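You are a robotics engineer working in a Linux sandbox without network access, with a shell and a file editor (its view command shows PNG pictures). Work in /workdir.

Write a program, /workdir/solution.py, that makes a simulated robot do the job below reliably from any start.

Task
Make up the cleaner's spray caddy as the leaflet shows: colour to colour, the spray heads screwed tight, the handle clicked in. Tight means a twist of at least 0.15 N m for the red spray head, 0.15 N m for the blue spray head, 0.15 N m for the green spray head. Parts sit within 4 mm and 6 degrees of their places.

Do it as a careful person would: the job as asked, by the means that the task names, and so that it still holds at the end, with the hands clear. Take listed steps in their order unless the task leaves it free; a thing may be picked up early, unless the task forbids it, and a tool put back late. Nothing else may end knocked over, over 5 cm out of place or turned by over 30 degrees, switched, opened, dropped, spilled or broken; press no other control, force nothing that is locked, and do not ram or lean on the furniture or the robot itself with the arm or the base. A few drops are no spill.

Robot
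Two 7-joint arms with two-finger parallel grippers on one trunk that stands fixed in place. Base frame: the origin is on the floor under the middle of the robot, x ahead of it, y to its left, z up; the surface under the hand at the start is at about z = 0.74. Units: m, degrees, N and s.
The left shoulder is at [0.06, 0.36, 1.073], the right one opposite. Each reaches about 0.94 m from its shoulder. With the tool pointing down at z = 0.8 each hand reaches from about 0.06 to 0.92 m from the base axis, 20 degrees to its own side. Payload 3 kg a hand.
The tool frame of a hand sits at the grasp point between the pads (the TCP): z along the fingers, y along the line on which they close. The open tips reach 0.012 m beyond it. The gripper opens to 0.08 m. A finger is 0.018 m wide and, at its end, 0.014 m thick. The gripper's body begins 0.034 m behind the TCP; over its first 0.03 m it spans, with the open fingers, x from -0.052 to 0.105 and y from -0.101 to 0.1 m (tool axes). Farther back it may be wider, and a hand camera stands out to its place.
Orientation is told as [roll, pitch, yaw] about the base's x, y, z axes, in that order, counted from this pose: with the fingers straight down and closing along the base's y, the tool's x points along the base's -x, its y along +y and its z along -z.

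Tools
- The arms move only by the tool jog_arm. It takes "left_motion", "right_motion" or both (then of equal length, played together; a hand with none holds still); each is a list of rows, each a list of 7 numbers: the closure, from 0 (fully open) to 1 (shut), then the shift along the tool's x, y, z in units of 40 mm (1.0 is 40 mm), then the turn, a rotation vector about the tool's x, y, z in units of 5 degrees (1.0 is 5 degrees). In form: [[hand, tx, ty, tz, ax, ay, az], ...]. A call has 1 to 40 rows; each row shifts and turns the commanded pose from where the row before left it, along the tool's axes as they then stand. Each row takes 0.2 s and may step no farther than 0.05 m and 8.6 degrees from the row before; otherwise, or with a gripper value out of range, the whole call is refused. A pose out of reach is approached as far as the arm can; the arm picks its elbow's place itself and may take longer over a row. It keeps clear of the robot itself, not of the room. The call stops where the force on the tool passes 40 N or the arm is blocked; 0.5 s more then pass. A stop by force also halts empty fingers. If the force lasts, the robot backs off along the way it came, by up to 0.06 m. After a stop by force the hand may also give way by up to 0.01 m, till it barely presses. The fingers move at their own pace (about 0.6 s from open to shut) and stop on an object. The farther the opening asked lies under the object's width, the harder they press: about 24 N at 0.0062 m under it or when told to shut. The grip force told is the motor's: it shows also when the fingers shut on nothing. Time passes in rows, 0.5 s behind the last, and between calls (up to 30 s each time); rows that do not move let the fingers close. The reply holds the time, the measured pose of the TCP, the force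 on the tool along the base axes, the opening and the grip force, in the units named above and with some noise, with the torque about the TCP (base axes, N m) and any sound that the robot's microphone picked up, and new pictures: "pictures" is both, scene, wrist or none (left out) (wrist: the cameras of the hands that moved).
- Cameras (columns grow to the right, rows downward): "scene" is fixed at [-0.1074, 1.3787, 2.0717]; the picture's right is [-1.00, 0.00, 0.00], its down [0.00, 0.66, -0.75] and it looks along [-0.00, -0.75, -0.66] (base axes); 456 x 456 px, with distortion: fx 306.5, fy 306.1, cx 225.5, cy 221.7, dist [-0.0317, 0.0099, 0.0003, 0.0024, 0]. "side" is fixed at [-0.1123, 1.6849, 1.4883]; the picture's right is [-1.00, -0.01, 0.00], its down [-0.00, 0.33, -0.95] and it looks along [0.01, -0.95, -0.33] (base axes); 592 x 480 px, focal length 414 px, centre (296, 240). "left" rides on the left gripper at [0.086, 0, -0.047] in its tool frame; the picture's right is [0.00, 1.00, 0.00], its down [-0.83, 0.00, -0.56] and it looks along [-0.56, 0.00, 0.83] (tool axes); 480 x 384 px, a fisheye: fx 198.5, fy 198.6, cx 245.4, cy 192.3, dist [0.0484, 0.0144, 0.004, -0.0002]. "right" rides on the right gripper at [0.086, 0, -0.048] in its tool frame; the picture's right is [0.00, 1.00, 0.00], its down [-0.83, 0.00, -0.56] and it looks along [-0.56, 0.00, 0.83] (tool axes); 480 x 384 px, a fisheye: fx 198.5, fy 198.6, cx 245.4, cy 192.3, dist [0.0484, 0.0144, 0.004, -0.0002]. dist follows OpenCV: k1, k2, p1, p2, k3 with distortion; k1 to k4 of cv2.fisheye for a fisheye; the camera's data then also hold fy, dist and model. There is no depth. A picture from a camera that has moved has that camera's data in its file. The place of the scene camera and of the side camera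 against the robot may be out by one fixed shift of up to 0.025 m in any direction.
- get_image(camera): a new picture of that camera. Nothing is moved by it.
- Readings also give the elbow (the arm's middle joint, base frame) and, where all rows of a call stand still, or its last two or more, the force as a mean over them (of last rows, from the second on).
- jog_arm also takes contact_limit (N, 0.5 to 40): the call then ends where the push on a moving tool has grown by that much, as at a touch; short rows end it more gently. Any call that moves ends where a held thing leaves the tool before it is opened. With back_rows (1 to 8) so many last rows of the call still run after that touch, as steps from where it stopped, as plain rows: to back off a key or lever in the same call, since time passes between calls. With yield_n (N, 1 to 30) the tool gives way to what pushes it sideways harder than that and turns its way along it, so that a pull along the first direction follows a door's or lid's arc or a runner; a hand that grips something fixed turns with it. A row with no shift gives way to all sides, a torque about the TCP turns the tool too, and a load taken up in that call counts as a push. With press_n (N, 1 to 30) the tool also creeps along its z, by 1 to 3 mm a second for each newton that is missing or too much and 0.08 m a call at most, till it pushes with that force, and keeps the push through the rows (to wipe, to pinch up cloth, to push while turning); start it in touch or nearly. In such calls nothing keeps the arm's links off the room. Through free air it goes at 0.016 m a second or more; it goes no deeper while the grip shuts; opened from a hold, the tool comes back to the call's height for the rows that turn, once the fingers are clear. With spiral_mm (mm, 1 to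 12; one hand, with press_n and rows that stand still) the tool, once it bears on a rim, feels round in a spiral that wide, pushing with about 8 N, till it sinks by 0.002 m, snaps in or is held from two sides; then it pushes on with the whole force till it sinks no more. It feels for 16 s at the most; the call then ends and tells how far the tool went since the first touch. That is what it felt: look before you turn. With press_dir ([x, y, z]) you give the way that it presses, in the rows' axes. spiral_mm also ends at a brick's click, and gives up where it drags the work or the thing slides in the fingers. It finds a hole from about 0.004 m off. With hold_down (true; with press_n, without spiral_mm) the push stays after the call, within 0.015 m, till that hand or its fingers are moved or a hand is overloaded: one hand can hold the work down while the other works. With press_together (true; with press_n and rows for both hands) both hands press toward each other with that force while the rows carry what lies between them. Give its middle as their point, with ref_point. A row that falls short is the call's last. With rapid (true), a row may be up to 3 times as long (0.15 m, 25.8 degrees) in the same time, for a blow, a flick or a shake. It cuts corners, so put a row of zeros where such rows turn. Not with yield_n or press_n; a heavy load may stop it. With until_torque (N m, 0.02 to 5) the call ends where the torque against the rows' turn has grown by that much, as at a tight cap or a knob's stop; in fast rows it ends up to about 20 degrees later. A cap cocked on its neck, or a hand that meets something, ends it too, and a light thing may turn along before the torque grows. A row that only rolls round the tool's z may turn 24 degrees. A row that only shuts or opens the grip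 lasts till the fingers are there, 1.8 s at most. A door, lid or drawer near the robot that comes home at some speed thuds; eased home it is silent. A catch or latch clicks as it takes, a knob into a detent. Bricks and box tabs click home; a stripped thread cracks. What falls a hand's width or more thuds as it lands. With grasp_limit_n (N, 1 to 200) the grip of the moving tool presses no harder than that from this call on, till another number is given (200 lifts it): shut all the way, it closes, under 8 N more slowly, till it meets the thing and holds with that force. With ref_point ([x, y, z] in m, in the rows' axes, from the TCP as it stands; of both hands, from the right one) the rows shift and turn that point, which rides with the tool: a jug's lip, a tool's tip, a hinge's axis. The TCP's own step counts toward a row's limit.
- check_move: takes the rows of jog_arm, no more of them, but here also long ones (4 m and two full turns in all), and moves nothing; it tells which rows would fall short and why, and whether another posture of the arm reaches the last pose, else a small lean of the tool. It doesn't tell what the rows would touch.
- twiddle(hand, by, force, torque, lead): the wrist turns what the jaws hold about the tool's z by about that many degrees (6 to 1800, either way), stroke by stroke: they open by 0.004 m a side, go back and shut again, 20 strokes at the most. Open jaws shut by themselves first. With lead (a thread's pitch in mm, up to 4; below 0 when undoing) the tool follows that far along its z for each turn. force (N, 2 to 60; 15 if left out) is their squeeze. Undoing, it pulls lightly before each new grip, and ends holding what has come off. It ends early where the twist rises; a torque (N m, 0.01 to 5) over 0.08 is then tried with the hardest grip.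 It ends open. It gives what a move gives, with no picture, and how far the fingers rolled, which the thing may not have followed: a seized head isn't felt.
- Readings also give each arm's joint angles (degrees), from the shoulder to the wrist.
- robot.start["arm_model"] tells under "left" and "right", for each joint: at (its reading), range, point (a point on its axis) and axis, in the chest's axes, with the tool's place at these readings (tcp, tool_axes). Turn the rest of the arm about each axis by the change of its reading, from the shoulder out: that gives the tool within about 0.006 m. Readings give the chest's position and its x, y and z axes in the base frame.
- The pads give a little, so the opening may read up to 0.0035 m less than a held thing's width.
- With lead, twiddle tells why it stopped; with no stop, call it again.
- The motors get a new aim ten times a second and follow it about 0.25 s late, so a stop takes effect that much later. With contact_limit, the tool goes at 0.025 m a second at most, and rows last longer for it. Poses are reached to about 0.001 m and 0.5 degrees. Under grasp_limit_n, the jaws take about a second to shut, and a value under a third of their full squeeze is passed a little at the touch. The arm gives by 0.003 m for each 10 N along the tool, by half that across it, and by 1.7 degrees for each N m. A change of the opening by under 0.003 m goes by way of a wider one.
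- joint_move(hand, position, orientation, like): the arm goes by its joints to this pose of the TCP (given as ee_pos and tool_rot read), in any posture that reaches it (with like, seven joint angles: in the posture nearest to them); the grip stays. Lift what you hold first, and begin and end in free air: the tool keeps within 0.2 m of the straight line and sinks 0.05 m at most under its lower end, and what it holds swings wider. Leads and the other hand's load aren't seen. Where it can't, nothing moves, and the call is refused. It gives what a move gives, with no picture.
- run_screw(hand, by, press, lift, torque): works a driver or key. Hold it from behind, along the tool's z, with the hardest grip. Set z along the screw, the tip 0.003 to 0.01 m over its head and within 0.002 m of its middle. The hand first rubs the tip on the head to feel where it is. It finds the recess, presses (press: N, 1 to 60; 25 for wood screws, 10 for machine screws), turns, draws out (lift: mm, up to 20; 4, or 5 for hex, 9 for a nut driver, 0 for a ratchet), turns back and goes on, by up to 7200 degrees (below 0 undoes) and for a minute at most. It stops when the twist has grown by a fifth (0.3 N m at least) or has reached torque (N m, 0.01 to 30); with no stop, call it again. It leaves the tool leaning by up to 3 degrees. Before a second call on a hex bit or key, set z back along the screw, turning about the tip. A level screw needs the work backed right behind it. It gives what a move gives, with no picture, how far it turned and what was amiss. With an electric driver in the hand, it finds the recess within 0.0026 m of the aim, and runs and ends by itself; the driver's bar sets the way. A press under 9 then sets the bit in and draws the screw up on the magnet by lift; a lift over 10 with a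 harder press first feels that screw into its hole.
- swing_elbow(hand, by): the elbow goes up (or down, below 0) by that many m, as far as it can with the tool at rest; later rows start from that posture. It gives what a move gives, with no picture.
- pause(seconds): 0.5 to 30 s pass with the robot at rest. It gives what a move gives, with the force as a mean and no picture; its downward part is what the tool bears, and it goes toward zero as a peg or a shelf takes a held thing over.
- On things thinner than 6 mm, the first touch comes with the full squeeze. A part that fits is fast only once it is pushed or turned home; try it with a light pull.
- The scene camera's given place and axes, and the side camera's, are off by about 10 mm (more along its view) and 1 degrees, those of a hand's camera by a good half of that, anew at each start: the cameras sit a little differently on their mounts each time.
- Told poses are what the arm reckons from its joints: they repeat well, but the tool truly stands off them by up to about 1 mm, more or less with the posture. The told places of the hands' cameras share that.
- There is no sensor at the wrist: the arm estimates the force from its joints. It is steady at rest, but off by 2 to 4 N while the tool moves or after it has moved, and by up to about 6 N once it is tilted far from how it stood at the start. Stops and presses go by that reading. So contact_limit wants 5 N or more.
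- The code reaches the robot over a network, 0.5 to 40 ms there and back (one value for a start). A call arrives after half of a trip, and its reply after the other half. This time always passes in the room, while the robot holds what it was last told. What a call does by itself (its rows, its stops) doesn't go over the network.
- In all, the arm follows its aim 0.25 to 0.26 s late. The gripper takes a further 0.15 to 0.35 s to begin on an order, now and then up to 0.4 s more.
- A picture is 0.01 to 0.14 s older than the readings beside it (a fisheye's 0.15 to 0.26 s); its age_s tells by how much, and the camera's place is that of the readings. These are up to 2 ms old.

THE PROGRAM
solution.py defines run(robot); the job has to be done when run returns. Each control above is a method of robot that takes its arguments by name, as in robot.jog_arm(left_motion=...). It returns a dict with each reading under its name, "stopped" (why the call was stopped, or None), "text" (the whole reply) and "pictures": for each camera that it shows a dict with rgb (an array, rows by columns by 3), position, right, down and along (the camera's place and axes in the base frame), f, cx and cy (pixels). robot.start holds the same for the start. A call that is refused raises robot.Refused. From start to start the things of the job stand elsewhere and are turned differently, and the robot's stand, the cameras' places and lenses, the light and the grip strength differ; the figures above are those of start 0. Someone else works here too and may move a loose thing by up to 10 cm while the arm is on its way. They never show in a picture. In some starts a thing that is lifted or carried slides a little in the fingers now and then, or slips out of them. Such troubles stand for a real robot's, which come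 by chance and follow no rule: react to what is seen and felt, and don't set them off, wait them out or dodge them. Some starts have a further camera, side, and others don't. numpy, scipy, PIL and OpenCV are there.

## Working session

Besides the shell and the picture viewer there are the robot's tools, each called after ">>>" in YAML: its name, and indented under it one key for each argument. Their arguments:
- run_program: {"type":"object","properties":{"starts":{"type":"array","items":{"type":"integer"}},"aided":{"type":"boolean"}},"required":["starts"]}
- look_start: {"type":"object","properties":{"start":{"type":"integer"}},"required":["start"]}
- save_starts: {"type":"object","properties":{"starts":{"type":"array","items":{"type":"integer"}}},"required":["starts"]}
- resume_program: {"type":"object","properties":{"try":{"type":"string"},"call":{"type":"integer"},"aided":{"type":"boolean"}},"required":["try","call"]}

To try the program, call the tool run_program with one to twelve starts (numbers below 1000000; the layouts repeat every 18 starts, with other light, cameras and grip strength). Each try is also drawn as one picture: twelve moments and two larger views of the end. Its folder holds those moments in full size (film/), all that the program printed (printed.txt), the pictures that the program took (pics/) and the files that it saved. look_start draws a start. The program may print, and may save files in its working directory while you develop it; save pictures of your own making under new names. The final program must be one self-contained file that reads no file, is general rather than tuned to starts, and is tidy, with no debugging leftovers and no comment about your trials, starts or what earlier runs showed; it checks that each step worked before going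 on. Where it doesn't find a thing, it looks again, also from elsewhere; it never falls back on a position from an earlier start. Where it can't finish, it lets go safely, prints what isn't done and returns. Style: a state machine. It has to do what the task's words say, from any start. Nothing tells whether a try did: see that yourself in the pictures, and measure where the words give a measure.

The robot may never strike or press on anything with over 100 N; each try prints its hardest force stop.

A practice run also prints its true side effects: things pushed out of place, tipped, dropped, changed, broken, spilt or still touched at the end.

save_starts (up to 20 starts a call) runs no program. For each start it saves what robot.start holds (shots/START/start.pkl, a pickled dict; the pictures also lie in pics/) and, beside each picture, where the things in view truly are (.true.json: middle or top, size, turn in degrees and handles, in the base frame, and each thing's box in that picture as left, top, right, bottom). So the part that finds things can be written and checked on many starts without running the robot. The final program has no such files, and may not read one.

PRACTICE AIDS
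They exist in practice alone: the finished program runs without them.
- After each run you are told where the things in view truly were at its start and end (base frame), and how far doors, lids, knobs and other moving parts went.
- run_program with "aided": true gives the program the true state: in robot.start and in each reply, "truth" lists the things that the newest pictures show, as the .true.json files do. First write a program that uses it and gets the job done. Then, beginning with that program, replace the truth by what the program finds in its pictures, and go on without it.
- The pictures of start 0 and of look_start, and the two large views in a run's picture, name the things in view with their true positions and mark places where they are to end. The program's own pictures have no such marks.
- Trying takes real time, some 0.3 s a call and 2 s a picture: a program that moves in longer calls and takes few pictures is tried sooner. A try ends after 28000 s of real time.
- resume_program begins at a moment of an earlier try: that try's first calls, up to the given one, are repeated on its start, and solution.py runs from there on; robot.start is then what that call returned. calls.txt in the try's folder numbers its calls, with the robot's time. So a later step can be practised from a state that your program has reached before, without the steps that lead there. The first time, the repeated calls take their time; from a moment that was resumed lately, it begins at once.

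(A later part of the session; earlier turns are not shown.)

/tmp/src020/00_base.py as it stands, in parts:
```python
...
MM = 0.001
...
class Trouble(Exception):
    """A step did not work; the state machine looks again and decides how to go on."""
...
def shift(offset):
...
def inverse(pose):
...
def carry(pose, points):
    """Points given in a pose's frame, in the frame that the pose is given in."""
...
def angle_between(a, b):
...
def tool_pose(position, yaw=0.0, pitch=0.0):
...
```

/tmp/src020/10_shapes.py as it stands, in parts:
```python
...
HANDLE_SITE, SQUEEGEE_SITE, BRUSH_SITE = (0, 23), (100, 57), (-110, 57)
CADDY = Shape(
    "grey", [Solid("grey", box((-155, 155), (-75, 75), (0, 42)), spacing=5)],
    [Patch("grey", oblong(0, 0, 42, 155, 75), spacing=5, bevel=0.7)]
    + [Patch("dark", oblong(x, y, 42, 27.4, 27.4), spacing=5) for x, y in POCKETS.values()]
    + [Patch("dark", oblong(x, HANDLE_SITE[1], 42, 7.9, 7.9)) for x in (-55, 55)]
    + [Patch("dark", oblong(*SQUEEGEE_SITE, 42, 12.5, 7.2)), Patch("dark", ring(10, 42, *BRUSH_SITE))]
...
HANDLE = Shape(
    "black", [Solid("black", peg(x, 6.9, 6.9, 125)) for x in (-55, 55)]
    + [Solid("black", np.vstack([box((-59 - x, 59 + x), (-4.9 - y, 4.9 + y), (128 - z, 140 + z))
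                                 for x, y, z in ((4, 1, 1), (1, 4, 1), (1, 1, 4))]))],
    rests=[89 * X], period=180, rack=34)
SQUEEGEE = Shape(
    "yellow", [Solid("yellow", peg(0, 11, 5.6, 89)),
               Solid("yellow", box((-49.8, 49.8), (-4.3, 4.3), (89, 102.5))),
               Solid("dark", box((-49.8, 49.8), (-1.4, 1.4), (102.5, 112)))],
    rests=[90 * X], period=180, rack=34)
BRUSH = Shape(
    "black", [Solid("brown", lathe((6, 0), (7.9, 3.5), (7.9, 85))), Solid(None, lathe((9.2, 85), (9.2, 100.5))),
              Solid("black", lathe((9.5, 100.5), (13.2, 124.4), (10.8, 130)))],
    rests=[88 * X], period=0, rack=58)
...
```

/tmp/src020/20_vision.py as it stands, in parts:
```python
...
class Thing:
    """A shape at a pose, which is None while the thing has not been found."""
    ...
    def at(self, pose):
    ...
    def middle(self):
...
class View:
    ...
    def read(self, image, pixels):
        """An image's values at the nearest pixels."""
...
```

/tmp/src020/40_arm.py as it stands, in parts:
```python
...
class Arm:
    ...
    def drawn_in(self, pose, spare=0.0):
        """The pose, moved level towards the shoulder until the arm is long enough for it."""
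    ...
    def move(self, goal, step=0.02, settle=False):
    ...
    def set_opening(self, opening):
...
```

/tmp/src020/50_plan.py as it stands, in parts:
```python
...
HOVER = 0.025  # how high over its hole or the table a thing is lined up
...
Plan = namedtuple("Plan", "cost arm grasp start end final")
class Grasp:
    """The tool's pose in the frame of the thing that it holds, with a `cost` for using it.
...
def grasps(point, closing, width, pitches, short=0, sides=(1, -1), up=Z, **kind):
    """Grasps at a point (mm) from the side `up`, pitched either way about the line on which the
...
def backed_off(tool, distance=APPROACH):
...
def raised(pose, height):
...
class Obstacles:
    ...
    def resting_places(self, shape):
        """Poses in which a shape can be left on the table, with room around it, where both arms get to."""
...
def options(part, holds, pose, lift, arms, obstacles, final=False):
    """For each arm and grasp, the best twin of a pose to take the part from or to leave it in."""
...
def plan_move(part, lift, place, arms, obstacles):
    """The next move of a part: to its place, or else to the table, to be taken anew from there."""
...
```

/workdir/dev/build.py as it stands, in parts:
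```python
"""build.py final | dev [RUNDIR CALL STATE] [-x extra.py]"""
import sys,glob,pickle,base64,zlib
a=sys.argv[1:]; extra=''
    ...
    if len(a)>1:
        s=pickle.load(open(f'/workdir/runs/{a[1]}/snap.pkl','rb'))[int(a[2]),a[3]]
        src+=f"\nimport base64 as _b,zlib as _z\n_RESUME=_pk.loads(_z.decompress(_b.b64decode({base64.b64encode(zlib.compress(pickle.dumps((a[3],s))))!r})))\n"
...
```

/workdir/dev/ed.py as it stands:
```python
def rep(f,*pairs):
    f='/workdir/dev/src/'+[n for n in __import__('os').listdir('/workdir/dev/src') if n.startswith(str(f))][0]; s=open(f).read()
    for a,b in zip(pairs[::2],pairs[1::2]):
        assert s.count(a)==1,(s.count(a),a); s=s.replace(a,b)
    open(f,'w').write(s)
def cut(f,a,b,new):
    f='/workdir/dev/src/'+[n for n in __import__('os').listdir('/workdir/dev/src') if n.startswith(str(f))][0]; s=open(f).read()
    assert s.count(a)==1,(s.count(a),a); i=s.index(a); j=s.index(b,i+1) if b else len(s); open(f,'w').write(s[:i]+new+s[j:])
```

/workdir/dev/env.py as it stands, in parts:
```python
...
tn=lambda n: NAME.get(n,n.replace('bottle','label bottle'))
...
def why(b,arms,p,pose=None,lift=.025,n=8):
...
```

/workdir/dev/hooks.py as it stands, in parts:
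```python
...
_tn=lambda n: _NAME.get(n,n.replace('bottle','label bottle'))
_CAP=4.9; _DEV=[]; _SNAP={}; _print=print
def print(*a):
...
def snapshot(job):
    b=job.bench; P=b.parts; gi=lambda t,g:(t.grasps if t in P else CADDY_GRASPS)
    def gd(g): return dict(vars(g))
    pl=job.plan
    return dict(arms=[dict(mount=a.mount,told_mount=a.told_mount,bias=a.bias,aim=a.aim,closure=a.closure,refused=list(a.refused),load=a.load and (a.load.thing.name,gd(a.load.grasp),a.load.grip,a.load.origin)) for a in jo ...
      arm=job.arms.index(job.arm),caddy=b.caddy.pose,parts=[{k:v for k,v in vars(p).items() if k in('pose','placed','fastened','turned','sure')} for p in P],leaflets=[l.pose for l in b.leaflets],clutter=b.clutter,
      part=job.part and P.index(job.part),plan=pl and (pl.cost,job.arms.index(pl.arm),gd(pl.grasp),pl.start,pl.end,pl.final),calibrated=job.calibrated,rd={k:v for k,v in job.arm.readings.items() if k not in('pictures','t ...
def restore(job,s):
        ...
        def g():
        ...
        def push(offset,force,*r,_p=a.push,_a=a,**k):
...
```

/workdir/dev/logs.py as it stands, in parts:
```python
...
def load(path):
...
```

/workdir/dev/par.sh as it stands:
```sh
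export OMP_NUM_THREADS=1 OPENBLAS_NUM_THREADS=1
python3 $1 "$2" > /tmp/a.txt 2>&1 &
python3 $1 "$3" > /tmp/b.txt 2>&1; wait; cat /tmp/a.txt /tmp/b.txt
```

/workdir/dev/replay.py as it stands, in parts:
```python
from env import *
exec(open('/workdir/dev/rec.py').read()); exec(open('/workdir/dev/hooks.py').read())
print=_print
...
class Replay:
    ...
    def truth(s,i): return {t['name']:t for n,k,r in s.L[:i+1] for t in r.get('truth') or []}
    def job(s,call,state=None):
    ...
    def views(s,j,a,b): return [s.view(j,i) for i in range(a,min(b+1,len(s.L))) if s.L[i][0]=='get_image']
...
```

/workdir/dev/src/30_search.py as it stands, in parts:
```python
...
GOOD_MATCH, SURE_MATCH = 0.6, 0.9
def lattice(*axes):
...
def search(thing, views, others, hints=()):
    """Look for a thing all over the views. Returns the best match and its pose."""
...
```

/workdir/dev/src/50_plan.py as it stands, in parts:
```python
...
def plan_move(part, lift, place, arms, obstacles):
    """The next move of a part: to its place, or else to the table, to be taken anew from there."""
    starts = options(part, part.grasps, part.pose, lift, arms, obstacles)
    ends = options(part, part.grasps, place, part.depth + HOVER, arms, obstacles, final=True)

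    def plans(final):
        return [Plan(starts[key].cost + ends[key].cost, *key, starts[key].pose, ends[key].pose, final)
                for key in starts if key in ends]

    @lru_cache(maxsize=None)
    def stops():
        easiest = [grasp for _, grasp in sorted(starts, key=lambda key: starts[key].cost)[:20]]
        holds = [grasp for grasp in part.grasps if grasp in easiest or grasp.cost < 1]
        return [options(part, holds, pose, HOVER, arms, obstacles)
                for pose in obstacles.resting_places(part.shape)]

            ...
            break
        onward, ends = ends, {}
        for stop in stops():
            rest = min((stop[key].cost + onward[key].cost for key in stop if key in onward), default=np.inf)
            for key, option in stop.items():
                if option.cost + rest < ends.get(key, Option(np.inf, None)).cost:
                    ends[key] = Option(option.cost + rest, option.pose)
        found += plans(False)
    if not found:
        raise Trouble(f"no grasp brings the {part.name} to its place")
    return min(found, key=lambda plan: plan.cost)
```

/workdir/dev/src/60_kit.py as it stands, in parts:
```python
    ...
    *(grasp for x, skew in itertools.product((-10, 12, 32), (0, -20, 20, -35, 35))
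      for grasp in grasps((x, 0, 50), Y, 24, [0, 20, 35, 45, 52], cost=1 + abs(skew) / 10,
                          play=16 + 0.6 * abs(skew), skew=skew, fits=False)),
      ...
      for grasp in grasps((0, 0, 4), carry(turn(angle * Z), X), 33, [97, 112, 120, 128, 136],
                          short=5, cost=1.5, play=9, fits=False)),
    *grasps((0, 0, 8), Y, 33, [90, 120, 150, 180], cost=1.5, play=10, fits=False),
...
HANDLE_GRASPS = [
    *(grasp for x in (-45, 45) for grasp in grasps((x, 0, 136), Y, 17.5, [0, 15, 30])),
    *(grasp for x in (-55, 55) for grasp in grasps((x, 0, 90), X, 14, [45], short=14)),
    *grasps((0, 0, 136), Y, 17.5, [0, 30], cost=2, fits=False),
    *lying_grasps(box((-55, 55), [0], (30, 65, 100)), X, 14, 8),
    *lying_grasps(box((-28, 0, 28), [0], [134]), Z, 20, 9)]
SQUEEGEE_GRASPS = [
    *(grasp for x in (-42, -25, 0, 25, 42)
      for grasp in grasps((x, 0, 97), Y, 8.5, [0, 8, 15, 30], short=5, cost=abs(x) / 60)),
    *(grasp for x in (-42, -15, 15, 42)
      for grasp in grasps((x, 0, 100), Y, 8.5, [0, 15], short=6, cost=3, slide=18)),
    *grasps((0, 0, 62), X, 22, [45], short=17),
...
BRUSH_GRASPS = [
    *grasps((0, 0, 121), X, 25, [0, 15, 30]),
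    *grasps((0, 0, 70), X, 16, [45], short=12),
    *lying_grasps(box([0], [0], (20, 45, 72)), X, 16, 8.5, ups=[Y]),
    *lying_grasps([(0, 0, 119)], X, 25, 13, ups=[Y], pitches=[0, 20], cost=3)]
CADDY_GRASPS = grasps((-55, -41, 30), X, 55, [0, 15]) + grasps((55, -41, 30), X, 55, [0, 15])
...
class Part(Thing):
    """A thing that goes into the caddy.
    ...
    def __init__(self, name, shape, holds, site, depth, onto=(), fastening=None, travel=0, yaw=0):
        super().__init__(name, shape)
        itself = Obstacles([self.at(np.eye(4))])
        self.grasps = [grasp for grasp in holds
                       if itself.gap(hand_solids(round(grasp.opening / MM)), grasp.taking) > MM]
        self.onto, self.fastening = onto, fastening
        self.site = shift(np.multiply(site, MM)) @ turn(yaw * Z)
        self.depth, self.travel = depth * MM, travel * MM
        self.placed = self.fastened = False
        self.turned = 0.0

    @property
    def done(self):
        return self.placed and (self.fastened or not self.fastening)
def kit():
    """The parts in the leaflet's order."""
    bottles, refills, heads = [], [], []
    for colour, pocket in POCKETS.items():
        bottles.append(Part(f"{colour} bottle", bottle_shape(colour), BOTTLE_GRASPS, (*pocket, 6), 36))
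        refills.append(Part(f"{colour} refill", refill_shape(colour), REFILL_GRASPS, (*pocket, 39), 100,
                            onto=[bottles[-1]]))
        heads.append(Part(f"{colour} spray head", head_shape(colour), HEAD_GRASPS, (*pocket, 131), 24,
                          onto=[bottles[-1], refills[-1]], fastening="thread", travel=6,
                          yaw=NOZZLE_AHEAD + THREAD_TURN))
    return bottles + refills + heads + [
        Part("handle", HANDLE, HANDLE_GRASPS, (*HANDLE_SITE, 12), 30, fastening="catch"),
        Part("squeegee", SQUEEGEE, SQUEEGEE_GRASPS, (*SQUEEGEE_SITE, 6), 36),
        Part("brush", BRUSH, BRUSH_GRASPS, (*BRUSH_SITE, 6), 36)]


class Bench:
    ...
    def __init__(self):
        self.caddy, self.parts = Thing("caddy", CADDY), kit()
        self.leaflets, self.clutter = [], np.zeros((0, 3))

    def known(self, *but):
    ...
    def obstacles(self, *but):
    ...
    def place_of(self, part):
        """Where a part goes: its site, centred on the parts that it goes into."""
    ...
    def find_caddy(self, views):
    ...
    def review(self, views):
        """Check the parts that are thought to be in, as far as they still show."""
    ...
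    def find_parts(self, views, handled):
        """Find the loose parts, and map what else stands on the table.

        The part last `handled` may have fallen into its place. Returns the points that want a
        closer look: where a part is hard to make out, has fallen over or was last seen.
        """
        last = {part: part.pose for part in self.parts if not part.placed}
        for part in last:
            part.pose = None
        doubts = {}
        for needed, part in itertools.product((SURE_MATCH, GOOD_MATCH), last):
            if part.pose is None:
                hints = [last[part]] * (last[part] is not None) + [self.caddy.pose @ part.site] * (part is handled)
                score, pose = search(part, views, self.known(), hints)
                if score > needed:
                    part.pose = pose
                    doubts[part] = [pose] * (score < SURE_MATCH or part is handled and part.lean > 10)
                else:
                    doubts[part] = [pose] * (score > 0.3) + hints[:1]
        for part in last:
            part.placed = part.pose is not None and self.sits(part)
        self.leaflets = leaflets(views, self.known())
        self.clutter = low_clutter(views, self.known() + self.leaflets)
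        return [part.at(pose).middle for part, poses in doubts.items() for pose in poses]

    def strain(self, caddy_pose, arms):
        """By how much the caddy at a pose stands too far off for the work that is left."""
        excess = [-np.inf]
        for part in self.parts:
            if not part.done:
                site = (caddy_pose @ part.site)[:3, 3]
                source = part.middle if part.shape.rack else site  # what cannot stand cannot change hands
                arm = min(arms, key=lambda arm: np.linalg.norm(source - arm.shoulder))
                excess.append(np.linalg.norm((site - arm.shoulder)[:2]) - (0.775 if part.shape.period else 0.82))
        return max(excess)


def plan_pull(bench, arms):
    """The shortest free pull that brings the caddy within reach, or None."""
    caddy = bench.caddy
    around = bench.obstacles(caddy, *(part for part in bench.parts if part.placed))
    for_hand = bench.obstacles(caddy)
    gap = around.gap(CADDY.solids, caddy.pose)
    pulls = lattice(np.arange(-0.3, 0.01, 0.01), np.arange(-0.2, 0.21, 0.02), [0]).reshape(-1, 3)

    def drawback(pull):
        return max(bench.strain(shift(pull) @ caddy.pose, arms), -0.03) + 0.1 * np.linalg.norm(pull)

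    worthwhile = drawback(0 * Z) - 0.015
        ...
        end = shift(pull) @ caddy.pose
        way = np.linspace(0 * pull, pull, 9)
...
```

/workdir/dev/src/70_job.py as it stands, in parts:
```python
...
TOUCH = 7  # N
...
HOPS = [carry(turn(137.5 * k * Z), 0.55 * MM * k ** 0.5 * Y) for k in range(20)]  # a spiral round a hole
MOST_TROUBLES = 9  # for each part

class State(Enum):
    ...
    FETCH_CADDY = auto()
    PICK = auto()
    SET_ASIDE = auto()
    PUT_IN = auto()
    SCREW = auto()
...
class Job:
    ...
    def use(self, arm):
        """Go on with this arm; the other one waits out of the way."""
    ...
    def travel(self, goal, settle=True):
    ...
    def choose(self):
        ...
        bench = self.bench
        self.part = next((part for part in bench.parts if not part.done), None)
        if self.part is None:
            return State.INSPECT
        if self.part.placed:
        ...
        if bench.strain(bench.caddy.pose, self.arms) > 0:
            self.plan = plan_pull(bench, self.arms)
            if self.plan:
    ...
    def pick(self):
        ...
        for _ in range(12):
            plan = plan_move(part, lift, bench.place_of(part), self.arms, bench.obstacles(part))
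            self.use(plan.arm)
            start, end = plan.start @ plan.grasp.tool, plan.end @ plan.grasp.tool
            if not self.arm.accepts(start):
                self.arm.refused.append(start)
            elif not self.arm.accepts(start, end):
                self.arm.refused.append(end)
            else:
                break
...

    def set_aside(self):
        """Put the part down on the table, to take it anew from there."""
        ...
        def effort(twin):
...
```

```bash
cd /workdir/dev; cat /tmp/p2.txt; awk '{print}' /tmp/f1.txt | awk -F'|' '{split($NF,a," "); if (a[1]<0.9 || a[2]>1.6) print}'; python3 - <<'E'
from ed import *
cut(60,"        doubts = {}\n","        for part in last:\n            part.placed",'''        doubts = {}
        for needed, part in itertools.product((SURE_MATCH, GOOD_MATCH), last):
            if part.pose is None:
                hints = [] if last[part] is None else [last[part]]
                if part is handled:
                    hints.append(self.caddy.pose @ part.site)
                score, pose = search(part, views, self.known(), hints)
                doubts[part] = [pose] if 0.3 < score < SURE_MATCH else []
                if score <= needed:
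                    doubts[part] += hints[:1]
                    continue
                part.pose = pose
                if part is handled and part.lean > 10:
                    doubts[part] = [pose]
''')
E
cat > s2.py <<'E'
"""replay the last survey of runs and plan the next pick"""
from replay import *
def last_survey(run):
    R=Replay(run); keys=sorted(R.S); c=[c for c,s in keys if s=='survey'][-1]; end=min([k for k,_ in keys if k>c]+[len(R.L)-1]); j=R.job(c,'survey'); b=j.bench
    V=R.views(j,c,end); b.find_caddy(V); b.review(V); D=b.find_parts(V,j.part); return R,j,V,D,R.truth(end)
if __name__=='__main__':
  for run in eval(sys.argv[1]):
    t0=time.time(); R,j,V,D,T=last_survey(run); b=j.bench; t=j.part; s=f'{run} {t.name} {time.time()-t0:.0f}s doubts {len(D)} '
    for p in b.parts:
        e=np.inf if p.pose is None else np.linalg.norm(p.middle-T[tn(p.name)]['centre'])/MM
        if e>2 or p is t: s+=f'| {p.name} {e:.1f} tilt {T[tn(p.name)]["tilt"]} '
    t0=time.time(); pickle.dump(snapshot(j),open(f'/workdir/runs/{run}/after.pkl','wb'))
    try: p=plan_move(t,HOVER,b.place_of(t),j.arms,b.obstacles(t)); s+=f"| {'F' if p.final else 'a'}{p.cost:.0f} w{p.grasp.width/MM:.0f}"
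    except Trouble: s+=f'| X{len(options(t,t.grasps,t.pose,HOVER,j.arms,b.obstacles(t)))}'
    print(s,f'{time.time()-t0:.0f}s',flush=True)
E
sh par.sh s2.py "['021_start%d'%i for i in (36,37,38,40,41)]" "['021_start%d'%i for i in (42,43,44,45,47)]"; grep -B8 -A6 "no free way" ../runs/021_start44/dev.txt | cut -c1-160
```

```text
red spray head    1:X0t97 14:X1t180 16:a11 3:a14 6:X9t180 8:F2 18:F4 21:a14 25:a13 30:a14 32:X5t180 34:a11
blue spray head   1:a13 16:X0t97 3:F2 6:a8 8:a14 18:a15 21:a9 25:a12 30:a15 32:F4 34:F3
green spray head  1:a12 16:X3t180 3:a15 6:F3 8:a15 18:a12 21:a13 25:a14 30:X0t180 32:X0t180 34:F5
handle            1:a15 16:F6 3:a9 6:a15 8:a15 18:a14 21:a8 25:a15 32:F8 34:F7
red spray head    10:a16 15:a9 17:a11 4:X6t180 7:a13 9:a16 20:a11 23:X10t180 29:X2t180 31:a8 33:a9 46:a16
blue spray head   10:a11 15:X0t97 17:a11 4:X0t97 7:a12 9:a9 23:a15 29:a15 31:F4 33:F5 46:a15
green spray head  10:X2t180 15:X0t180 17:X0t97 4:a13 7:a22 9:X0t97 23:F3 29:X0t97 31:F3 33:X0t97 46:a4
handle            17:a15 4:a15 7:a8 9:a14 23:a14 29:a14 31:a8 33:a8 46:F7
22 green refill    84 | 0.91   1.1  85 48s | 0.89   0.6  85 40s
35 squeegee        90 | 0.66   1.6  90 11s | 0.85   1.5  90 11s
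16 squeegee        90 | 0.73   1.2  91 12s
021_start36 blue spray head 14s doubts 0 | blue spray head 0.3 tilt 0 | a3 w74 5s
021_start37 red spray head 13s doubts 0 | red spray head 0.4 tilt 0 | F3 w24 1s
021_start38 blue spray head 18s doubts 1 | blue spray head 0.8 tilt 97 | a14 w74 2s
021_start40 red spray head 13s doubts 0 | red spray head 0.6 tilt 0 | F2 w24 1s
021_start41 blue bottle 19s doubts 1 | blue bottle 0.9 tilt 90 | F4 w52 0s
021_start42 red spray head 20s doubts 1 | red spray head 0.8 tilt 97 | a13 w74 3s
021_start43 red spray head 20s doubts 1 | red spray head 0.8 tilt 97 | a11 w74 4s
021_start44 red spray head 20s doubts 1 | red spray head 1.1 tilt 97 | X0 0s
021_start45 red spray head 17s doubts 1 | red spray head 0.9 tilt 97 | a14 w74 3s
021_start47 green spray head 19s doubts 1 | green spray head 1.2 tilt 97 | a12 w74 3s
  push [59] 52.0 went 49.6 hit True z 0.8524 F [-1.8, 1.9, 1.7]
  > The red bottle is in.
   red bottle err [0.  0.2 1.4] tilt 0.1/0 yaw -91.9/-92.0 foot 0.746
[64 136.8s] PICK blue bottle
  push [72] 45.0 went 45.7 hit False z 0.8440 F [0.8, 0.1, 0.9]
  plan right cost 2.6 w 52 skew 0 lean 0 final True opening 0.0514
   blue bottle err [ 0.5 -0.5  0.3] tilt 0.0/0 yaw -153.7/26.0 foot 0.765
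[74 151.5s] PUT_IN blue bottle
  !! [74] there is no free way for the right hand
   blue bottle err [ 0.5 -0.5  0.3] tilt 0.0/0 yaw -153.7/26.0 foot 0.765
  > PUT_IN: there is no free way for the right hand
[74 151.5s] RECOVER blue bottle
   blue bottle err [-0.1  0.3  0.2] tilt 0.1/0 yaw -153.7/26.0 foot 0.825
[75 153.8s] PUT_IN blue bottle
  grip [77] [-0.3 -0.  -0.2] [-0.  -0.2  0.1] blue bottle err [0.4 0.4 0.3] tilt 0.1/0 yaw 178.0/-2.0 foot 0.892
  grip [79] [-0.  0.  0.] [0. 0. 0.] blue bottle err [-0.3 -0.6  0.2] tilt 0.1/0 yaw 178.0/-2.0 foot 0.807
  push [81] 52.0 went 50.6 hit False z 0.8501 F [0.7, 0.9, 2.2]
```

```bash
cd /workdir/dev; grep -h -A1 "^\[.*PICK blue spray" ../runs/018_start20/dev.txt | head -0; grep -h "plan .*final False" ../runs/018_*/dev.txt | awk '{print $4,"w"$6,"l"$10}' | tr '\n' ';'; echo;  grep -h "plan .*final False" ../runs/021_*/dev.txt | awk '{print $4,"w"$6,"l"$10}' | tr '\n' ';'; echo; cat > p6.py <<'E'
from replay import *
R=Replay('021_start38'); c=[c for c,s in sorted(R.S) if s=='pick'][-1]; j=R.job(c,'pick'); b=j.bench; t=j.part; O=b.obstacles(t)
def show(o): return ' '.join(f"{a.side[0]}{t.grasps.index(g)}w{g.width/MM:.0f}:{v.cost:.1f}" for (a,g),v in sorted(o.items(),key=lambda kv:kv[1].cost)[:14])
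print(t.lean,t.pose[2],show(options(t,t.grasps,t.pose,HOVER,j.arms,O)))
why(b,j.arms,t,n=6)
P=O.resting_places(t.shape); print(len(P),P[0][:3,3],P[-1][:3,3])
for p in [P[0],P[8],P[10],P[11]]: print(round(t.at(p).lean),show(options(t,t.grasps,p,HOVER,j.arms[:1],O)))
E
OMP_NUM_THREADS=1 python3 p6.py
```

```text
3.6 w24 l0;3.3 w74 l0;11.8 w24 l35;11.8 w24 l35;11.8 w24 l35;11.8 w24 l35;11.8 w24 l35;12.0 w74 l0;8.9 w74 l49;10.9 w74 l0;8.4 w74 l49;11.2 w74 l0;8.5 w74 l49;8.4 w74 l48;11.4 w74 l0;8.4 w74 l49;16.7 w33 l31;8.9 w74 l49;11.7 w74 l0;8.7 w74 l49;3.5 w74 l0;14.9 w33 l52;8.6 w74 l49;3.2 w74 l0;3.6 w74 l0;
3.6 w24 l0;3.3 w74 l0;11.8 w24 l35;12.2 w74 l0;6.2 w74 l0;11.2 w74 l0;8.5 w74 l49;8.1 w74 l43;
96.99999989367812 [-0.   -0.99 -0.12  0.76] 
    g314 w33 lean 23 gap -4.6 ('clutter', 0, 0) l: st 0.522 roll -46 ac [-5, 16, -1, -2]
    g313 w33 lean 23 gap -4.6 ('clutter', 1, 0) l: st 0.522 roll 134 ac [-5, 16, -1, -2]
    g312 w33 lean 15 gap -4.6 ('clutter', 0, 0) l: st 0.521 roll -20 ac [-5, 16, -1, -2]
    g311 w33 lean 15 gap -4.6 ('clutter', 1, 0) l: st 0.521 roll 160 ac [-5, 16, -1, -2]
    g282 w74 lean 0 gap -4.9 ('clutter', 4, 0) l: st 0.577 roll 12 ac [-5, 20, 4, 7]
    g281 w74 lean 0 gap -4.9 ('clutter', 4, 0) l: st 0.577 roll -168 ac [-5, 20, 4, 7]
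64 [0.43 0.17 0.74] [0.43 0.44 0.8 ]
0 l271w74:0.6 l293w74:1.2 l295w74:1.4 l294w74:1.4 l269w74:1.5 l270w74:1.5 l291w74:2.0 l292w74:2.0 l290w74:2.3 l268w74:2.3 l289w74:2.3 l267w74:2.5 l67w24:3.2 l147w24:3.5
97 l261w74:1.2 l287w74:2.2 l285w74:2.7 l286w74:2.7 l283w74:3.4 l284w74:3.4 l315w33:3.4
180 l314w33:3.9
97 l315w33:3.3 l316w33:3.3 l261w74:5.7
```

```bash
cd /workdir/dev; python3 - <<'E'
from ed import *
rep(50,"grasp in easiest or grasp.cost < 1]","grasp in easiest or grasp.cost <= 1]")
rep(60,"cost=1 + abs(skew) / 10,","cost=1.1 + abs(skew) / 10,","short=5, cost=1.5, play=9, fits=False)),","short=5, cost=1 + abs(angle) / 20, play=9, fits=False)),")
E
cat p3.py; cat > p3.py <<'E'
from replay import *
for run,c,P in pickle.load(open(f'/tmp/fails{sys.argv[1]}.pkl','rb')):
    j=Replay(run).job(c,'pick'); t=j.part; b=j.bench; t.pose=P; t0=time.time()
    try: p=plan_move(t,HOVER,b.place_of(t),j.arms,b.obstacles(t)); print(run[9:],t.name[:5],f't{t.lean:.0f} ok {p.cost:.0f} {time.time()-t0:.0f}s')
    except Trouble: print(run[9:],t.name[:5],f't{t.lean:.0f}',t.middle[:2],len(options(t,t.grasps,t.pose,HOVER,j.arms,b.obstacles(t))),end=''); why(b,j.arms,t,n=1)
E
sh par.sh p3.py 0 1 | cut -c1-150; python3 dr.py 01 | cut -c1-170;  python3 dr.py 021 | cut -c1-170
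```

```text
from replay import *
for run,c,P in pickle.load(open(f'/tmp/fails{sys.argv[1]}.pkl','rb')):
    j=Replay(run).job(c,'pick'); t=j.part; b=j.bench; t.pose=P; O=b.obstacles(t); S=options(t,t.grasps,P,HOVER,j.arms,O)
    print(run[9:],t.name[-8:],round(t.lean),t.middle[:2],'leaf',[round(Obstacles([l]).gap(t.shape.solids,P)/MM) for l in b.leaflets],'gap',round(O.gap(t.shape.solids,P)/MM),sorted({(round(g.width/MM),round(angle_between(g.tool[:3,2],-Z)),'XY'[int(abs(g.tool[1,1])>.7)]) for a,g in S}))
1 red s t97 [0.72 0.44] 0    g302 w74 lean 15 gap -6.8 ('blue spray head', 0, 2) l: st 0.589 roll -63 ac [-7, 3, -7, -6]
14 red s t180 ok 19 4s
16 blue  t97 [ 0.78 -0.03] 0    g286 w74 lean 23 gap 6.0 ('table', 0, 0) l: st 0.698 roll -175 ac [-29, 7, -19, -15]
16 green t180 ok 17 4s
6 red s t180 ok 17 4s
30 green t180 [0.99 0.36] 0    g326 w33 lean 60 gap 25.0 ('blue bottle', 0, 0) l: st 0.764 roll -74 ac [12, 25, 25, 25]
32 red s t180 ok 19 4s
32 green t180 [0.9  0.37] 0    g314 w33 lean 60 gap 20.4 ('clutter', 6, 0) l: st 0.706 roll 65 ac [20, 25, 25, 20]
10 green t180 ok 18 4s
15 blue  t97 [0.87 0.27] 0    g342 w58 lean 21 gap -10.3 ('green spray head', 4, 0) l: st 0.703 roll 72 ac [-4, 15, 6, 9]
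15 green t180 [0.83 0.15] 0    g330 w33 lean 0 gap 7.3 ('clutter', 4, 0) l: st 0.716 roll -34 ac [7, 16, 16, 16]
17 green t97 [ 0.81 -0.08] 0    g341 w58 lean 21 gap -1.1 ('table', 0, 0) l: st 0.748 roll -116 ac [-39, -1, -22, -22]
4 red s t180 ok 20 4s
4 blue  t97 [0.91 0.27] 0    g312 w33 lean 15 gap -16.5 ('leaflet', 4, 0) l: st 0.699 roll 61 ac [-16, -4, -16, -15]
9 green t97 [0.69 0.19] 0    g344 w58 lean 45 gap -1.1 ('table', 0, 0) l: st 0.678 roll 18 ac [-4, 25, 11, 15]
23 red s t180 ok 17 4s
29 red s t180 ok 21 4s
29 green t97 [0.96 0.3 ] 0    g308 w33 lean 39 gap -16.4 ('leaflet', 4, 0) l: st 0.704 roll -128 ac [-16, 22, -6, 5]
33 green t97 [0.86 0.15] 0    g264 w74 lean 15 gap -5.4 ('clutter', 0, 0) l: st 0.679 roll 46 ac [-5, 8, 0, 1]
017_start10 615 w 0.0235 after 30.3s [-0.03 -0.08  0.12] stopped in row 14 (left hand): the held thing left the tool; the commanded pose is now the measured one thud
017_start14 230 w 0.0238 after 3.3s [ 0.11 -0.1   0.12] stopped in row 9 (right hand): the held thing left the tool; the commanded pose is now the measured one None
017_start15 387 w 0.0237 after 3.1s [-0.02 -0.02  0.11] stopped in row 7 (left hand): the held thing left the tool; the commanded pose is now the measured one None
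017_start16 487 w 0.0175 after 2.2s [-0.   -0.    0.06] stopped in row 6 (right hand): the held thing left the tool; the commanded pose is now the measured one None
018_start23 295 w 0.0732 after 6.2s [-0.02  0.01  0.08] stopped in row 23 (left hand): the held thing left the tool; the commanded pose is now the measured one None
018_start23 459 w 0.0235 after 3.7s [-0.05 -0.04  0.17] stopped in row 10 (left hand): the held thing left the tool; the commanded pose is now the measured one thud
018_start29 529 w 0.0177 after 5.2s [-0.06  0.31  0.19] stopped in row 15 (right hand): the held thing left the tool; the commanded pose is now the measured one thud
018_start33 305 w 0.0236 after 3.1s [ 0.04 -0.03  0.11] stopped in row 8 (right hand): the held thing left the tool; the commanded pose is now the measured one None
019_start24 100 w 0.0095 after 2.0s [ 0.   -0.    0.06] stopped in row 6 (right hand): the held thing left the tool; the commanded pose is now the measured one None
021_start41 77 w 0.0515 after 3.8s [-0.06 -0.05  0.16] stopped in row 11 (left hand): the held thing left the tool; the commanded pose is now the measured one thud
```

```bash
cd /workdir/dev; python3 - <<'E'
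from ed import *
rep(50,"""    if not found:
        raise Trouble(f"no grasp brings the {part.name} to its place")
    return min(found, key=lambda plan: plan.cost)
""","""    return min(found, key=lambda plan: plan.cost, default=None)


def plan_pull(thing, holds, drawback, arms, around, for_hand):
    \"\"\"The free pull over the table that leaves a thing at the pose with the least drawback, or None.\"\"\"
    pulls = lattice(np.arange(-0.3, 0.15, 0.015), np.arange(-0.2, 0.21, 0.02), [0]).reshape(-1, 3)
    gains = [drawback(thing.pose) - drawback(shift(pull) @ thing.pose) - 0.1 * np.linalg.norm(pull) for pull in pulls]
    gap = around.gap(thing.shape.solids, thing.pose)
    hands = [(arm, grasp) for arm in arms for grasp in holds
             if for_hand.effort(arm, thing.pose @ grasp.tool, grasp.opening, 0) < np.inf]
    for index in np.argsort(gains)[::-1]:
        if gains[index] < 0.015 or not hands:
            break
        steps = np.linspace(0 * Z, pulls[index], 9)
        way = [shift(step) @ thing.pose for step in steps]
        if all(around.gap(thing.shape.solids, pose) > min(0.015, gap - MM + 0.1 * np.linalg.norm(step))
               for step, pose in zip(steps, way)):
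            best = min((Plan(max(for_hand.effort(arm, pose @ grasp.tool, grasp.opening, 0) for pose in way),
                             arm, grasp, way[0], way[-1], False) for arm, grasp in hands), key=lambda plan: plan.cost)
            if best.cost < np.inf:
                return best
    return None


def plan_drag(part, arms, obstacles):
    \"\"\"How the shut fingertips, set on top of a part, can draw it into the open. None if they cannot.\"\"\"
    skin = carry(part.pose, part.shape.skin)
    tops = skin[part.shape.normals @ part.pose[2, :3] > 0.7]
    top = tops[np.argmin(np.linalg.norm((tops - skin.mean(axis=0))[:, :2], axis=1) - 0.8 * tops[:, 2])]
    holds = [Grasp(inverse(part.pose) @ backed_off(tool_pose(top + 5 * MM * Z, yaw, pitch), 12 * MM), 0, play=0)
             for yaw in range(0, 360, 20) for pitch in range(-60, 61, 15)]

    def drawback(pose):
        middle = part.at(pose).middle
        distance = min(np.linalg.norm((middle - arm.shoulder)[:2]) for arm in arms)
        return max(distance, 0.68) + max(0.42 - middle[0], 0) - min(obstacles.tree.query(middle)[0], 0.11)

    return plan_pull(part, holds, drawback, arms, obstacles, obstacles)
""",
'to be taken anew from there."""\n    starts','to be taken anew from there.\n\n    None if no grasp leads on.\n    """\n    starts')
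cut(60,"def plan_pull(bench, arms):",None,"")
rep(60,"""        return max(excess)

""","""        return max(excess)

    def plan_fetch(self, arms):
        \"\"\"How the caddy can be pulled within reach, or None.\"\"\"
        around = self.obstacles(self.caddy, *(part for part in self.parts if part.placed))
        return plan_pull(self.caddy, CADDY_GRASPS, lambda pose: max(self.strain(pose, arms), -0.03),
                         arms, around, self.obstacles(self.caddy))
""",
"""        self.turned = 0.0

    @property""","""        self.turned = 0.0
        self.snags = 0  # how often no grasp was found

    @property""",
'''"""The parts in the leaflet's order."""''','''"""The parts for each step of the leaflet."""''',
"""    return bottles + refills + heads + [
        Part("handle", HANDLE, HANDLE_GRASPS, (*HANDLE_SITE, 12), 30, fastening="catch"),
        Part("squeegee", SQUEEGEE, SQUEEGEE_GRASPS, (*SQUEEGEE_SITE, 6), 36),
        Part("brush", BRUSH, BRUSH_GRASPS, (*BRUSH_SITE, 6), 36)]
""","""    return [bottles, refills, heads,
            [Part("handle", HANDLE, HANDLE_GRASPS, (*HANDLE_SITE, 12), 30, fastening="catch")],
            [Part("squeegee", SQUEEGEE, SQUEEGEE_GRASPS, (*SQUEEGEE_SITE, 6), 36),
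             Part("brush", BRUSH, BRUSH_GRASPS, (*BRUSH_SITE, 6), 36)]]
""",
"""        self.caddy, self.parts = Thing("caddy", CADDY), kit()
""","""        self.caddy, self.steps = Thing("caddy", CADDY), kit()
        self.parts = [part for step in self.steps for part in step]
""")
rep(70,"MOST_TROUBLES = 9 ","MOST_TROUBLES = 14 ",
"    PICK = auto()\n","    PICK = auto()\n    DRAG = auto()\n",
"""        self.part = next((part for part in bench.parts if not part.done), None)
        if self.part is None:
""","""        step = next((step for step in bench.steps if not all(part.done for part in step)), [])
        self.part = min(step, key=lambda part: (part.done, not part.placed, part.snags // 2), default=None)
        if self.part is None:
""",
"self.plan = plan_pull(bench, self.arms)","self.plan = bench.plan_fetch(self.arms)",
"""bench.obstacles(part))
            self.use(plan.arm)
""","""bench.obstacles(part))
            if plan is None:
                part.snags += 1
                if part.snags == 1:
                    raise Trouble(f"no grasp brings the {part.name} to its place")
                return State.DRAG
            self.use(plan.arm)
""",
"""    def set_aside(self):""","""    def drag(self):
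        \"\"\"Draw a part that no grasp gets at into the open, under the shut fingertips.\"\"\"
        part = self.part
        plan = plan_drag(part, self.arms, self.bench.obstacles(part))
        if plan is None:
            raise Trouble(f"no hand gets at the {part.name}")
        self.troubles[part] += 1
        self.use(plan.arm)
        arm, tool = self.arm, part.pose @ plan.grasp.tool
        arm.set_opening(0)
        self.travel(backed_off(tool), settle=False)
        arm.move(raised(tool, 6 * MM), step=0.01)
        if not arm.push(-0.022 * Z, TOUCH, step=MM):
            raise Trouble(f"the {part.name} is no longer where it was")
        arm.push((plan.end - plan.start)[:3, 3], 2 * TOUCH, step=4 * MM)
        part.pose = plan.end
        arm.move(raised(arm.aim, 8 * MM))
        arm.move(arm.drawn_in(backed_off(arm.aim)))
        return State.SURVEY

    def set_aside(self):""")
s=open('build.py').read()
s=s.replace("s=pickle.load(open(f'/workdir/runs/{a[1]}/snap.pkl','rb'))[int(a[2]),a[3]]","s=pickle.load(open(f'/workdir/runs/{a[1]}/after.pkl','rb')) if a[2]=='after' else pickle.load(open(f'/workdir/runs/{a[1]}/snap.pkl','rb'))[int(a[2]),a[3]]")
open('build.py','w').write(s)
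s=open('hooks.py').read(); s=s.replace("'turned','sure')","'turned','snags')").replace("_CAP=4.9","_CAP=9.9"); open('hooks.py','w').write(s)
for f in('p2.py','s2.py'):
    s=open(f).read().replace("except Trouble:","except AttributeError:"); open(f,'w').write(s)
E
cat > p3.py <<'E'
from replay import *
F=pickle.load(open(f'/tmp/fails{sys.argv[1]}.pkl','rb'))
for run,c,P in F+[('021_start44',0,None)]*(sys.argv[1]=='0'):
    j=Replay(run).job(c,'pick' if c else None)
    if c: j.part.pose=P
    else: restore(j,pickle.load(open(f'/workdir/runs/{run}/after.pkl','rb')))
    t=j.part; b=j.bench
    if options(t,t.grasps,t.pose,HOVER,j.arms,b.obstacles(t)): continue
    t0=time.time(); p=plan_drag(t,j.arms,b.obstacles(t)); print(run[9:],t.name[:5],f't{t.lean:.0f}',t.middle[:2],f'{time.time()-t0:.0f}s',end=' ')
    if p:
        t.pose=p.end; q=plan_move(t,HOVER,b.place_of(t),j.arms,b.obstacles(t)); print(p.arm.side,f'{p.cost:.1f} lean {angle_between((p.start@p.grasp.tool)[:3,2],-Z):.0f}',(p.end-p.start)[:2,3],q and round(q.cost))
    else: print('none')
if sys.argv[1]=='1':
    R=Replay('018_start33'); c=[c for c,s in R.S if s=='fetch_caddy'][0]; j=R.job(c,'fetch_caddy'); p=j.bench.plan_fetch(j.arms); print((p.end-p.start)[:2,3],(j.plan.end-j.plan.start)[:2,3],j.bench.strain(p.end,j.arms),j.bench.strain(j.plan.end,j.arms))
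E
sh par.sh p3.py 0 1 | cut -c1-150
```

```text
1 red s t97 [0.72 0.44] 2s left 1.2 lean 0 [-0.27 -0.02] 8
16 blue  t97 [ 0.78 -0.03] 1s right 2.5 lean 0 [-0.09  0.12] 13
30 green t180 [0.99 0.36] 0s none
32 green t180 [0.9  0.37] 1s left 1.7 lean 30 [-0.06  0.02] 18
44 red s t97 [0.59 0.06] 2s left 1.8 lean 15 [-0.07 -0.04] 11
15 blue  t97 [0.87 0.27] 1s left 2.4 lean 15 [-0.12  0.02] 12
15 green t180 [0.83 0.15] 1s none
17 green t97 [ 0.81 -0.08] 1s right 1.8 lean 15 [-0.01 -0.02] None
4 blue  t97 [0.91 0.27] 1s left 8.9 lean 45 [-0.1  0.1] 11
9 green t97 [0.69 0.19] 2s left 0.9 lean 0 [ 0.   -0.08] 9
29 green t97 [0.96 0.3 ] 0s none
33 green t97 [0.86 0.15] 1s left 1.8 lean 15 [-0.3  -0.04] 9
[-0.07  0.02] [-0.07  0.02] -0.019816624686812223 -0.015179301534143597
```

```bash
cd /workdir/dev; cat > x3.py <<'E'

def _MAIN(job,R):
    part=job.part; ch=job.choose; part.snags=1
    def choose():
        if part.placed: raise Exception('dev cap')
        part.snags=min(part.snags,1)
        return ch()
    job.choose=choose; job.run(State.CHOOSE)
E
python3 build.py dev 021_start44 after choose -x x3.py; python3 -m pyflakes ../solution.py 2>&1 | head -3
```

```text
python3.13: No module named pyflakes
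```

>>> resume_program:
  try: "021_start44"
  call: 247
  aided: true

```text
start 44: the program ran to its end; ended at 630 s after 106 calls; force stops 2, the hardest at 40 N; side effects: none; picture: runs/022_start44/film.png
truly, at the start (base frame, m): spray caddy middle [0.7, -0.082, 0.761], turned -92.0 degrees; red label bottle middle [0.848, -0.1, 0.806], turned -98.0 degrees; red refill middle [0.773, -0.325, 0.803], turned -90.0 degrees; blue label bottle middle [0.84, -0.189, 0.806], turned 26.0 degrees; blue refill middle [0.643, -0.325, 0.803], turned -90.0 degrees; green label bottle middle [0.765, 0.136, 0.806], turned -165.0 degrees; green refill middle [0.708, -0.325, 0.803], turned -90.0 degrees; keyboard brush middle [0.838, -0.325, 0.81], turned -90.0 degrees; small yellow squeegee middle [0.85, -0.41, 0.801], turned 0.0 degrees; red spray head middle [0.555, 0.058, 0.769], turned 133.0 degrees; blue spray head middle [0.86, 0.113, 0.769], turned 160.0 degrees; green spray head middle [0.574, 0.145, 0.769], turned 93.0 degrees; black carrying handle middle [0.695, -0.41, 0.817], turned 0.0 degrees; thumb nut middle [0.675, 0.34, 0.748], turned 90.0 degrees; thumb nut middle [0.735, 0.34, 0.748], turned 90.0 degrees; yellow network insert middle [0.795, 0.34, 0.755], turned -90.0 degrees
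truly, at the end (base frame, m): spray caddy middle [0.7, -0.082, 0.761], turned -92.0 degrees; red label bottle middle [0.663, 0.028, 0.812], turned -92.0 degrees; red refill middle [0.664, 0.028, 0.837], turned -81.0 degrees; blue label bottle middle [0.659, -0.082, 0.812], turned -2.0 degrees; blue refill middle [0.659, -0.081, 0.837], turned -95.0 degrees; green label bottle middle [0.656, -0.192, 0.812], turned -92.0 degrees; green refill middle [0.655, -0.192, 0.837], turned 75.0 degrees; keyboard brush middle [0.838, -0.325, 0.81], turned -90.0 degrees; small yellow squeegee middle [0.85, -0.41, 0.801], turned 0.0 degrees; red spray head middle [0.59, 0.058, 0.755], turned 79.0 degrees; blue spray head middle [0.86, 0.113, 0.769], turned 160.0 degrees; green spray head middle [0.574, 0.145, 0.769], turned 93.0 degrees; black carrying handle middle [0.695, -0.41, 0.817], turned 0.0 degrees; leaflet middle [1.023, -0.107, 0.873], turned -90.0 degrees; thumb nut middle [0.675, 0.34, 0.748], turned 90.0 degrees
DRAG: the left arm did not get there: it was held back
SURVEY: the left arm did not get there: a pose was out of reach
SURVEY: the left arm did not get there: a pose was out of reach
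SURVEY: the left arm did not get there: stopped in row 6 (right hand): the force on the tool passed its limit at 40 N (the readings are from after the stop) (hand on the other arm); the commanded pose is now the measured one
SURVEY: the left arm did not get there: a pose was out of reach
SURVEY: the left arm did not get there: a pose was out of reach
SURVEY: the left arm did not get there: stopped in row 6 (right hand): the force on the tool passed its limit at 40 N (the readings are from after the stop) (hand on the other arm); the commanded pose is now the measured one
SURVEY: the left arm did not get there: a pose was out of reach
SURVEY: the left arm did not get there: a pose was out of reach
 dev cap
```

```bash
cd /workdir/dev; head -12 ../runs/022_start44/dev.txt | cut -c1-160; python3 tx.py 022_start44 "range(0,8)" | cut -c1-260; python3 tx.py 021_start44 "range(245,248)" | cut -c1-260
```

```text
[0 0s] PICK red spray head
  plan left cost 2.0 w 24 skew 0 lean 0 final True opening 0.0798
   red spray head err [-0.8 -0.6  0.4] tilt 97.0/97 yaw 169.2/-11.0 foot 0.735
[0 0s] DRAG red spray head
  !! [2] the left arm did not get there: it was held back
   red spray head err [-0.8 -0.6  0.4] tilt 97.0/97 yaw 169.2/-11.0 foot 0.735
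  > DRAG: the left arm did not get there: it was held back
[2 487.6s] RECOVER red spray head
   red spray head err [-0.8 -0.6  0.4] tilt 97.0/97 yaw 169.2/-11.0 foot 0.735
[4 490.3s] SURVEY red spray head
  !! [19] the left arm did not get there: a pose was out of reach
   caddy err [ 0.1 -0.7  0.1] tilt 0.0/0 yaw -91.7/-92.0 foot 0.74
0 start {} {'clock': 478.5, 'arm_model': {'left': {'at': [14.62, 21.19, 5.76, 96.32, -2.35, 62.58, 21.09], 'range': [[-164.0, 164.0], [-99.0, 99.0], [-164.0, 164.0], [6.0, 174.0], [-164.0, 164.0], [-33.0, 179.0], [-209.0, 119.0]], 'point': [[0.06, 0.36, 0.0], 
1 jog l 3 c 1.0 [0.0, 0.0, 0.0, 0.0, 0.0, 0.0]  [0.3595, 0.5195, 1.0991] [0.0, -0.5, -0.2] [1.2, -0.5, -0.9] [-0.13, 0.02, -0.02] 0.0 [[240.0, -200.0]]
2 jog l 21 c 1.0 [42.8, -77.3, 189.6, -10.9, -3.3, -145.7]  [0.4301, 0.4616, 0.8951] [-0.2, -15.1, 145.5] [0.5, 1.9, 1.0] [-0.05, -0.07, 0.11] 0.0 [[350.0, -30.0]]
3 jog l 3 c 0.8 [0.0, 0.0, 0.0, 0.0, 0.0, 0.0]  [0.43, 0.4617, 0.8951] [-0.2, -15.1, 145.5] [0.4, 1.9, 1.2] [-0.14, -0.1, 0.02] 0.0159 [[350.0, -30.0]]
4 jog l 3 c 0.8 [0.0, 0.0, -55.0, 0.0, 0.0, 0.0]  [0.442, 0.4539, 0.949] [-0.2, -15.0, 145.5] [-0.5, 1.4, -1.3] [-0.18, 0.08, -0.09] 0.0159 [[350.0, -30.0]]
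5 jog l 3 c 0.0 [0.0, 0.0, 0.0, 0.0, 0.0, 0.0]  [0.4421, 0.4538, 0.9485] [-0.2, -15.0, 145.5] [-1.1, 0.9, -0.2] [-0.2, -0.08, 0.06] 0.0798 [[350.0, -30.0]]
6 swing_elbow {'hand': 'left', 'by': 0.08650212859032269} {'clock': 493.3, 'left hand out of reach, approached as far as the arm can': 'row 1'}
7 jog l 23 c 0.0 [103.7, -38.3, -109.9, 0.0, 6.8, 146.6]  [0.4803, 0.3011, 1.04] [-0.2, 15.0, 0.3] [0.9, 1.3, 0.7] [-0.08, 0.2, 0.09] 0.0798 [[210.0, -160.0]]
245 get_image {'camera': 'right'} {}
246 jog r 14 c 0.0 [53.2, 5.7, 10.1, 10.8, -15.4, -70.0]  [0.7253, -0.0812, 0.97] [0.0, 0.1, -176.4] [-0.5, 0.8, 0.3] [-0.2, 0.18, -0.32] 0.08 [[290.0, -70.0]]
247 get_image {'camera': 'right'} {}
```

```bash
cd /workdir/dev; python3 - <<'E'
s=open('s2.py').read()
s=s.replace("D=b.find_parts(V,j.part); return","D=b.find_parts(V,j.part); j.arm=V[-1].arm\n    for a in j.arms: a.aim=a.pose; a.closure=0.0\n    return"); open('s2.py','w').write(s)
E
OMP_NUM_THREADS=1 python3 s2.py "['021_start44']"; python3 build.py dev 021_start44 after choose -x x3.py
```

```text
021_start44 red spray head 21s doubts 1 | red spray head 1.1 tilt 97 | X0 0s
```

>>> resume_program:
  try: "021_start44"
  call: 247
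  aided: true

```text
start 44: the program ran to its end; ended at 1030 s after 249 calls; force stops 0; side effects: none; picture: runs/023_start44/film.png
truly, at the start (base frame, m): spray caddy middle [0.7, -0.082, 0.761], turned -92.0 degrees; red label bottle middle [0.848, -0.1, 0.806], turned -98.0 degrees; red refill middle [0.773, -0.325, 0.803], turned -90.0 degrees; blue label bottle middle [0.84, -0.189, 0.806], turned 26.0 degrees; blue refill middle [0.643, -0.325, 0.803], turned -90.0 degrees; green label bottle middle [0.765, 0.136, 0.806], turned -165.0 degrees; green refill middle [0.708, -0.325, 0.803], turned -90.0 degrees; keyboard brush middle [0.838, -0.325, 0.81], turned -90.0 degrees; small yellow squeegee middle [0.85, -0.41, 0.801], turned 0.0 degrees; red spray head middle [0.555, 0.058, 0.769], turned 133.0 degrees; blue spray head middle [0.86, 0.113, 0.769], turned 160.0 degrees; green spray head middle [0.574, 0.145, 0.769], turned 93.0 degrees; black carrying handle middle [0.695, -0.41, 0.817], turned 0.0 degrees; thumb nut middle [0.675, 0.34, 0.748], turned 90.0 degrees; thumb nut middle [0.735, 0.34, 0.748], turned 90.0 degrees; yellow network insert middle [0.795, 0.34, 0.755], turned -90.0 degrees
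truly, at the end (base frame, m): spray caddy middle [0.7, -0.083, 0.761], turned -92.0 degrees; red label bottle middle [0.663, 0.028, 0.812], turned -92.0 degrees; blue label bottle middle [0.659, -0.082, 0.812], turned -2.0 degrees; blue refill middle [0.659, -0.081, 0.837], turned -95.0 degrees; green label bottle middle [0.656, -0.192, 0.812], turned -92.0 degrees; green refill middle [0.655, -0.192, 0.837], turned 75.0 degrees; keyboard brush middle [0.838, -0.325, 0.81], turned -90.0 degrees; small yellow squeegee middle [0.85, -0.41, 0.801], turned 0.0 degrees; red spray head middle [0.65, 0.025, 0.9], turned -76.0 degrees; blue spray head middle [0.86, 0.113, 0.769], turned 160.0 degrees; green spray head middle [0.574, 0.145, 0.769], turned 93.0 degrees; black carrying handle middle [0.695, -0.41, 0.817], turned 0.0 degrees; thumb nut middle [0.675, 0.34, 0.748], turned 90.0 degrees; thumb nut middle [0.735, 0.34, 0.748], turned 90.0 degrees; yellow network insert middle [0.795, 0.34, 0.755], turned -90.0 degrees; white charger middle [0.69, 0.42, 0.775], turned 0.0 degrees
 dev cap
```

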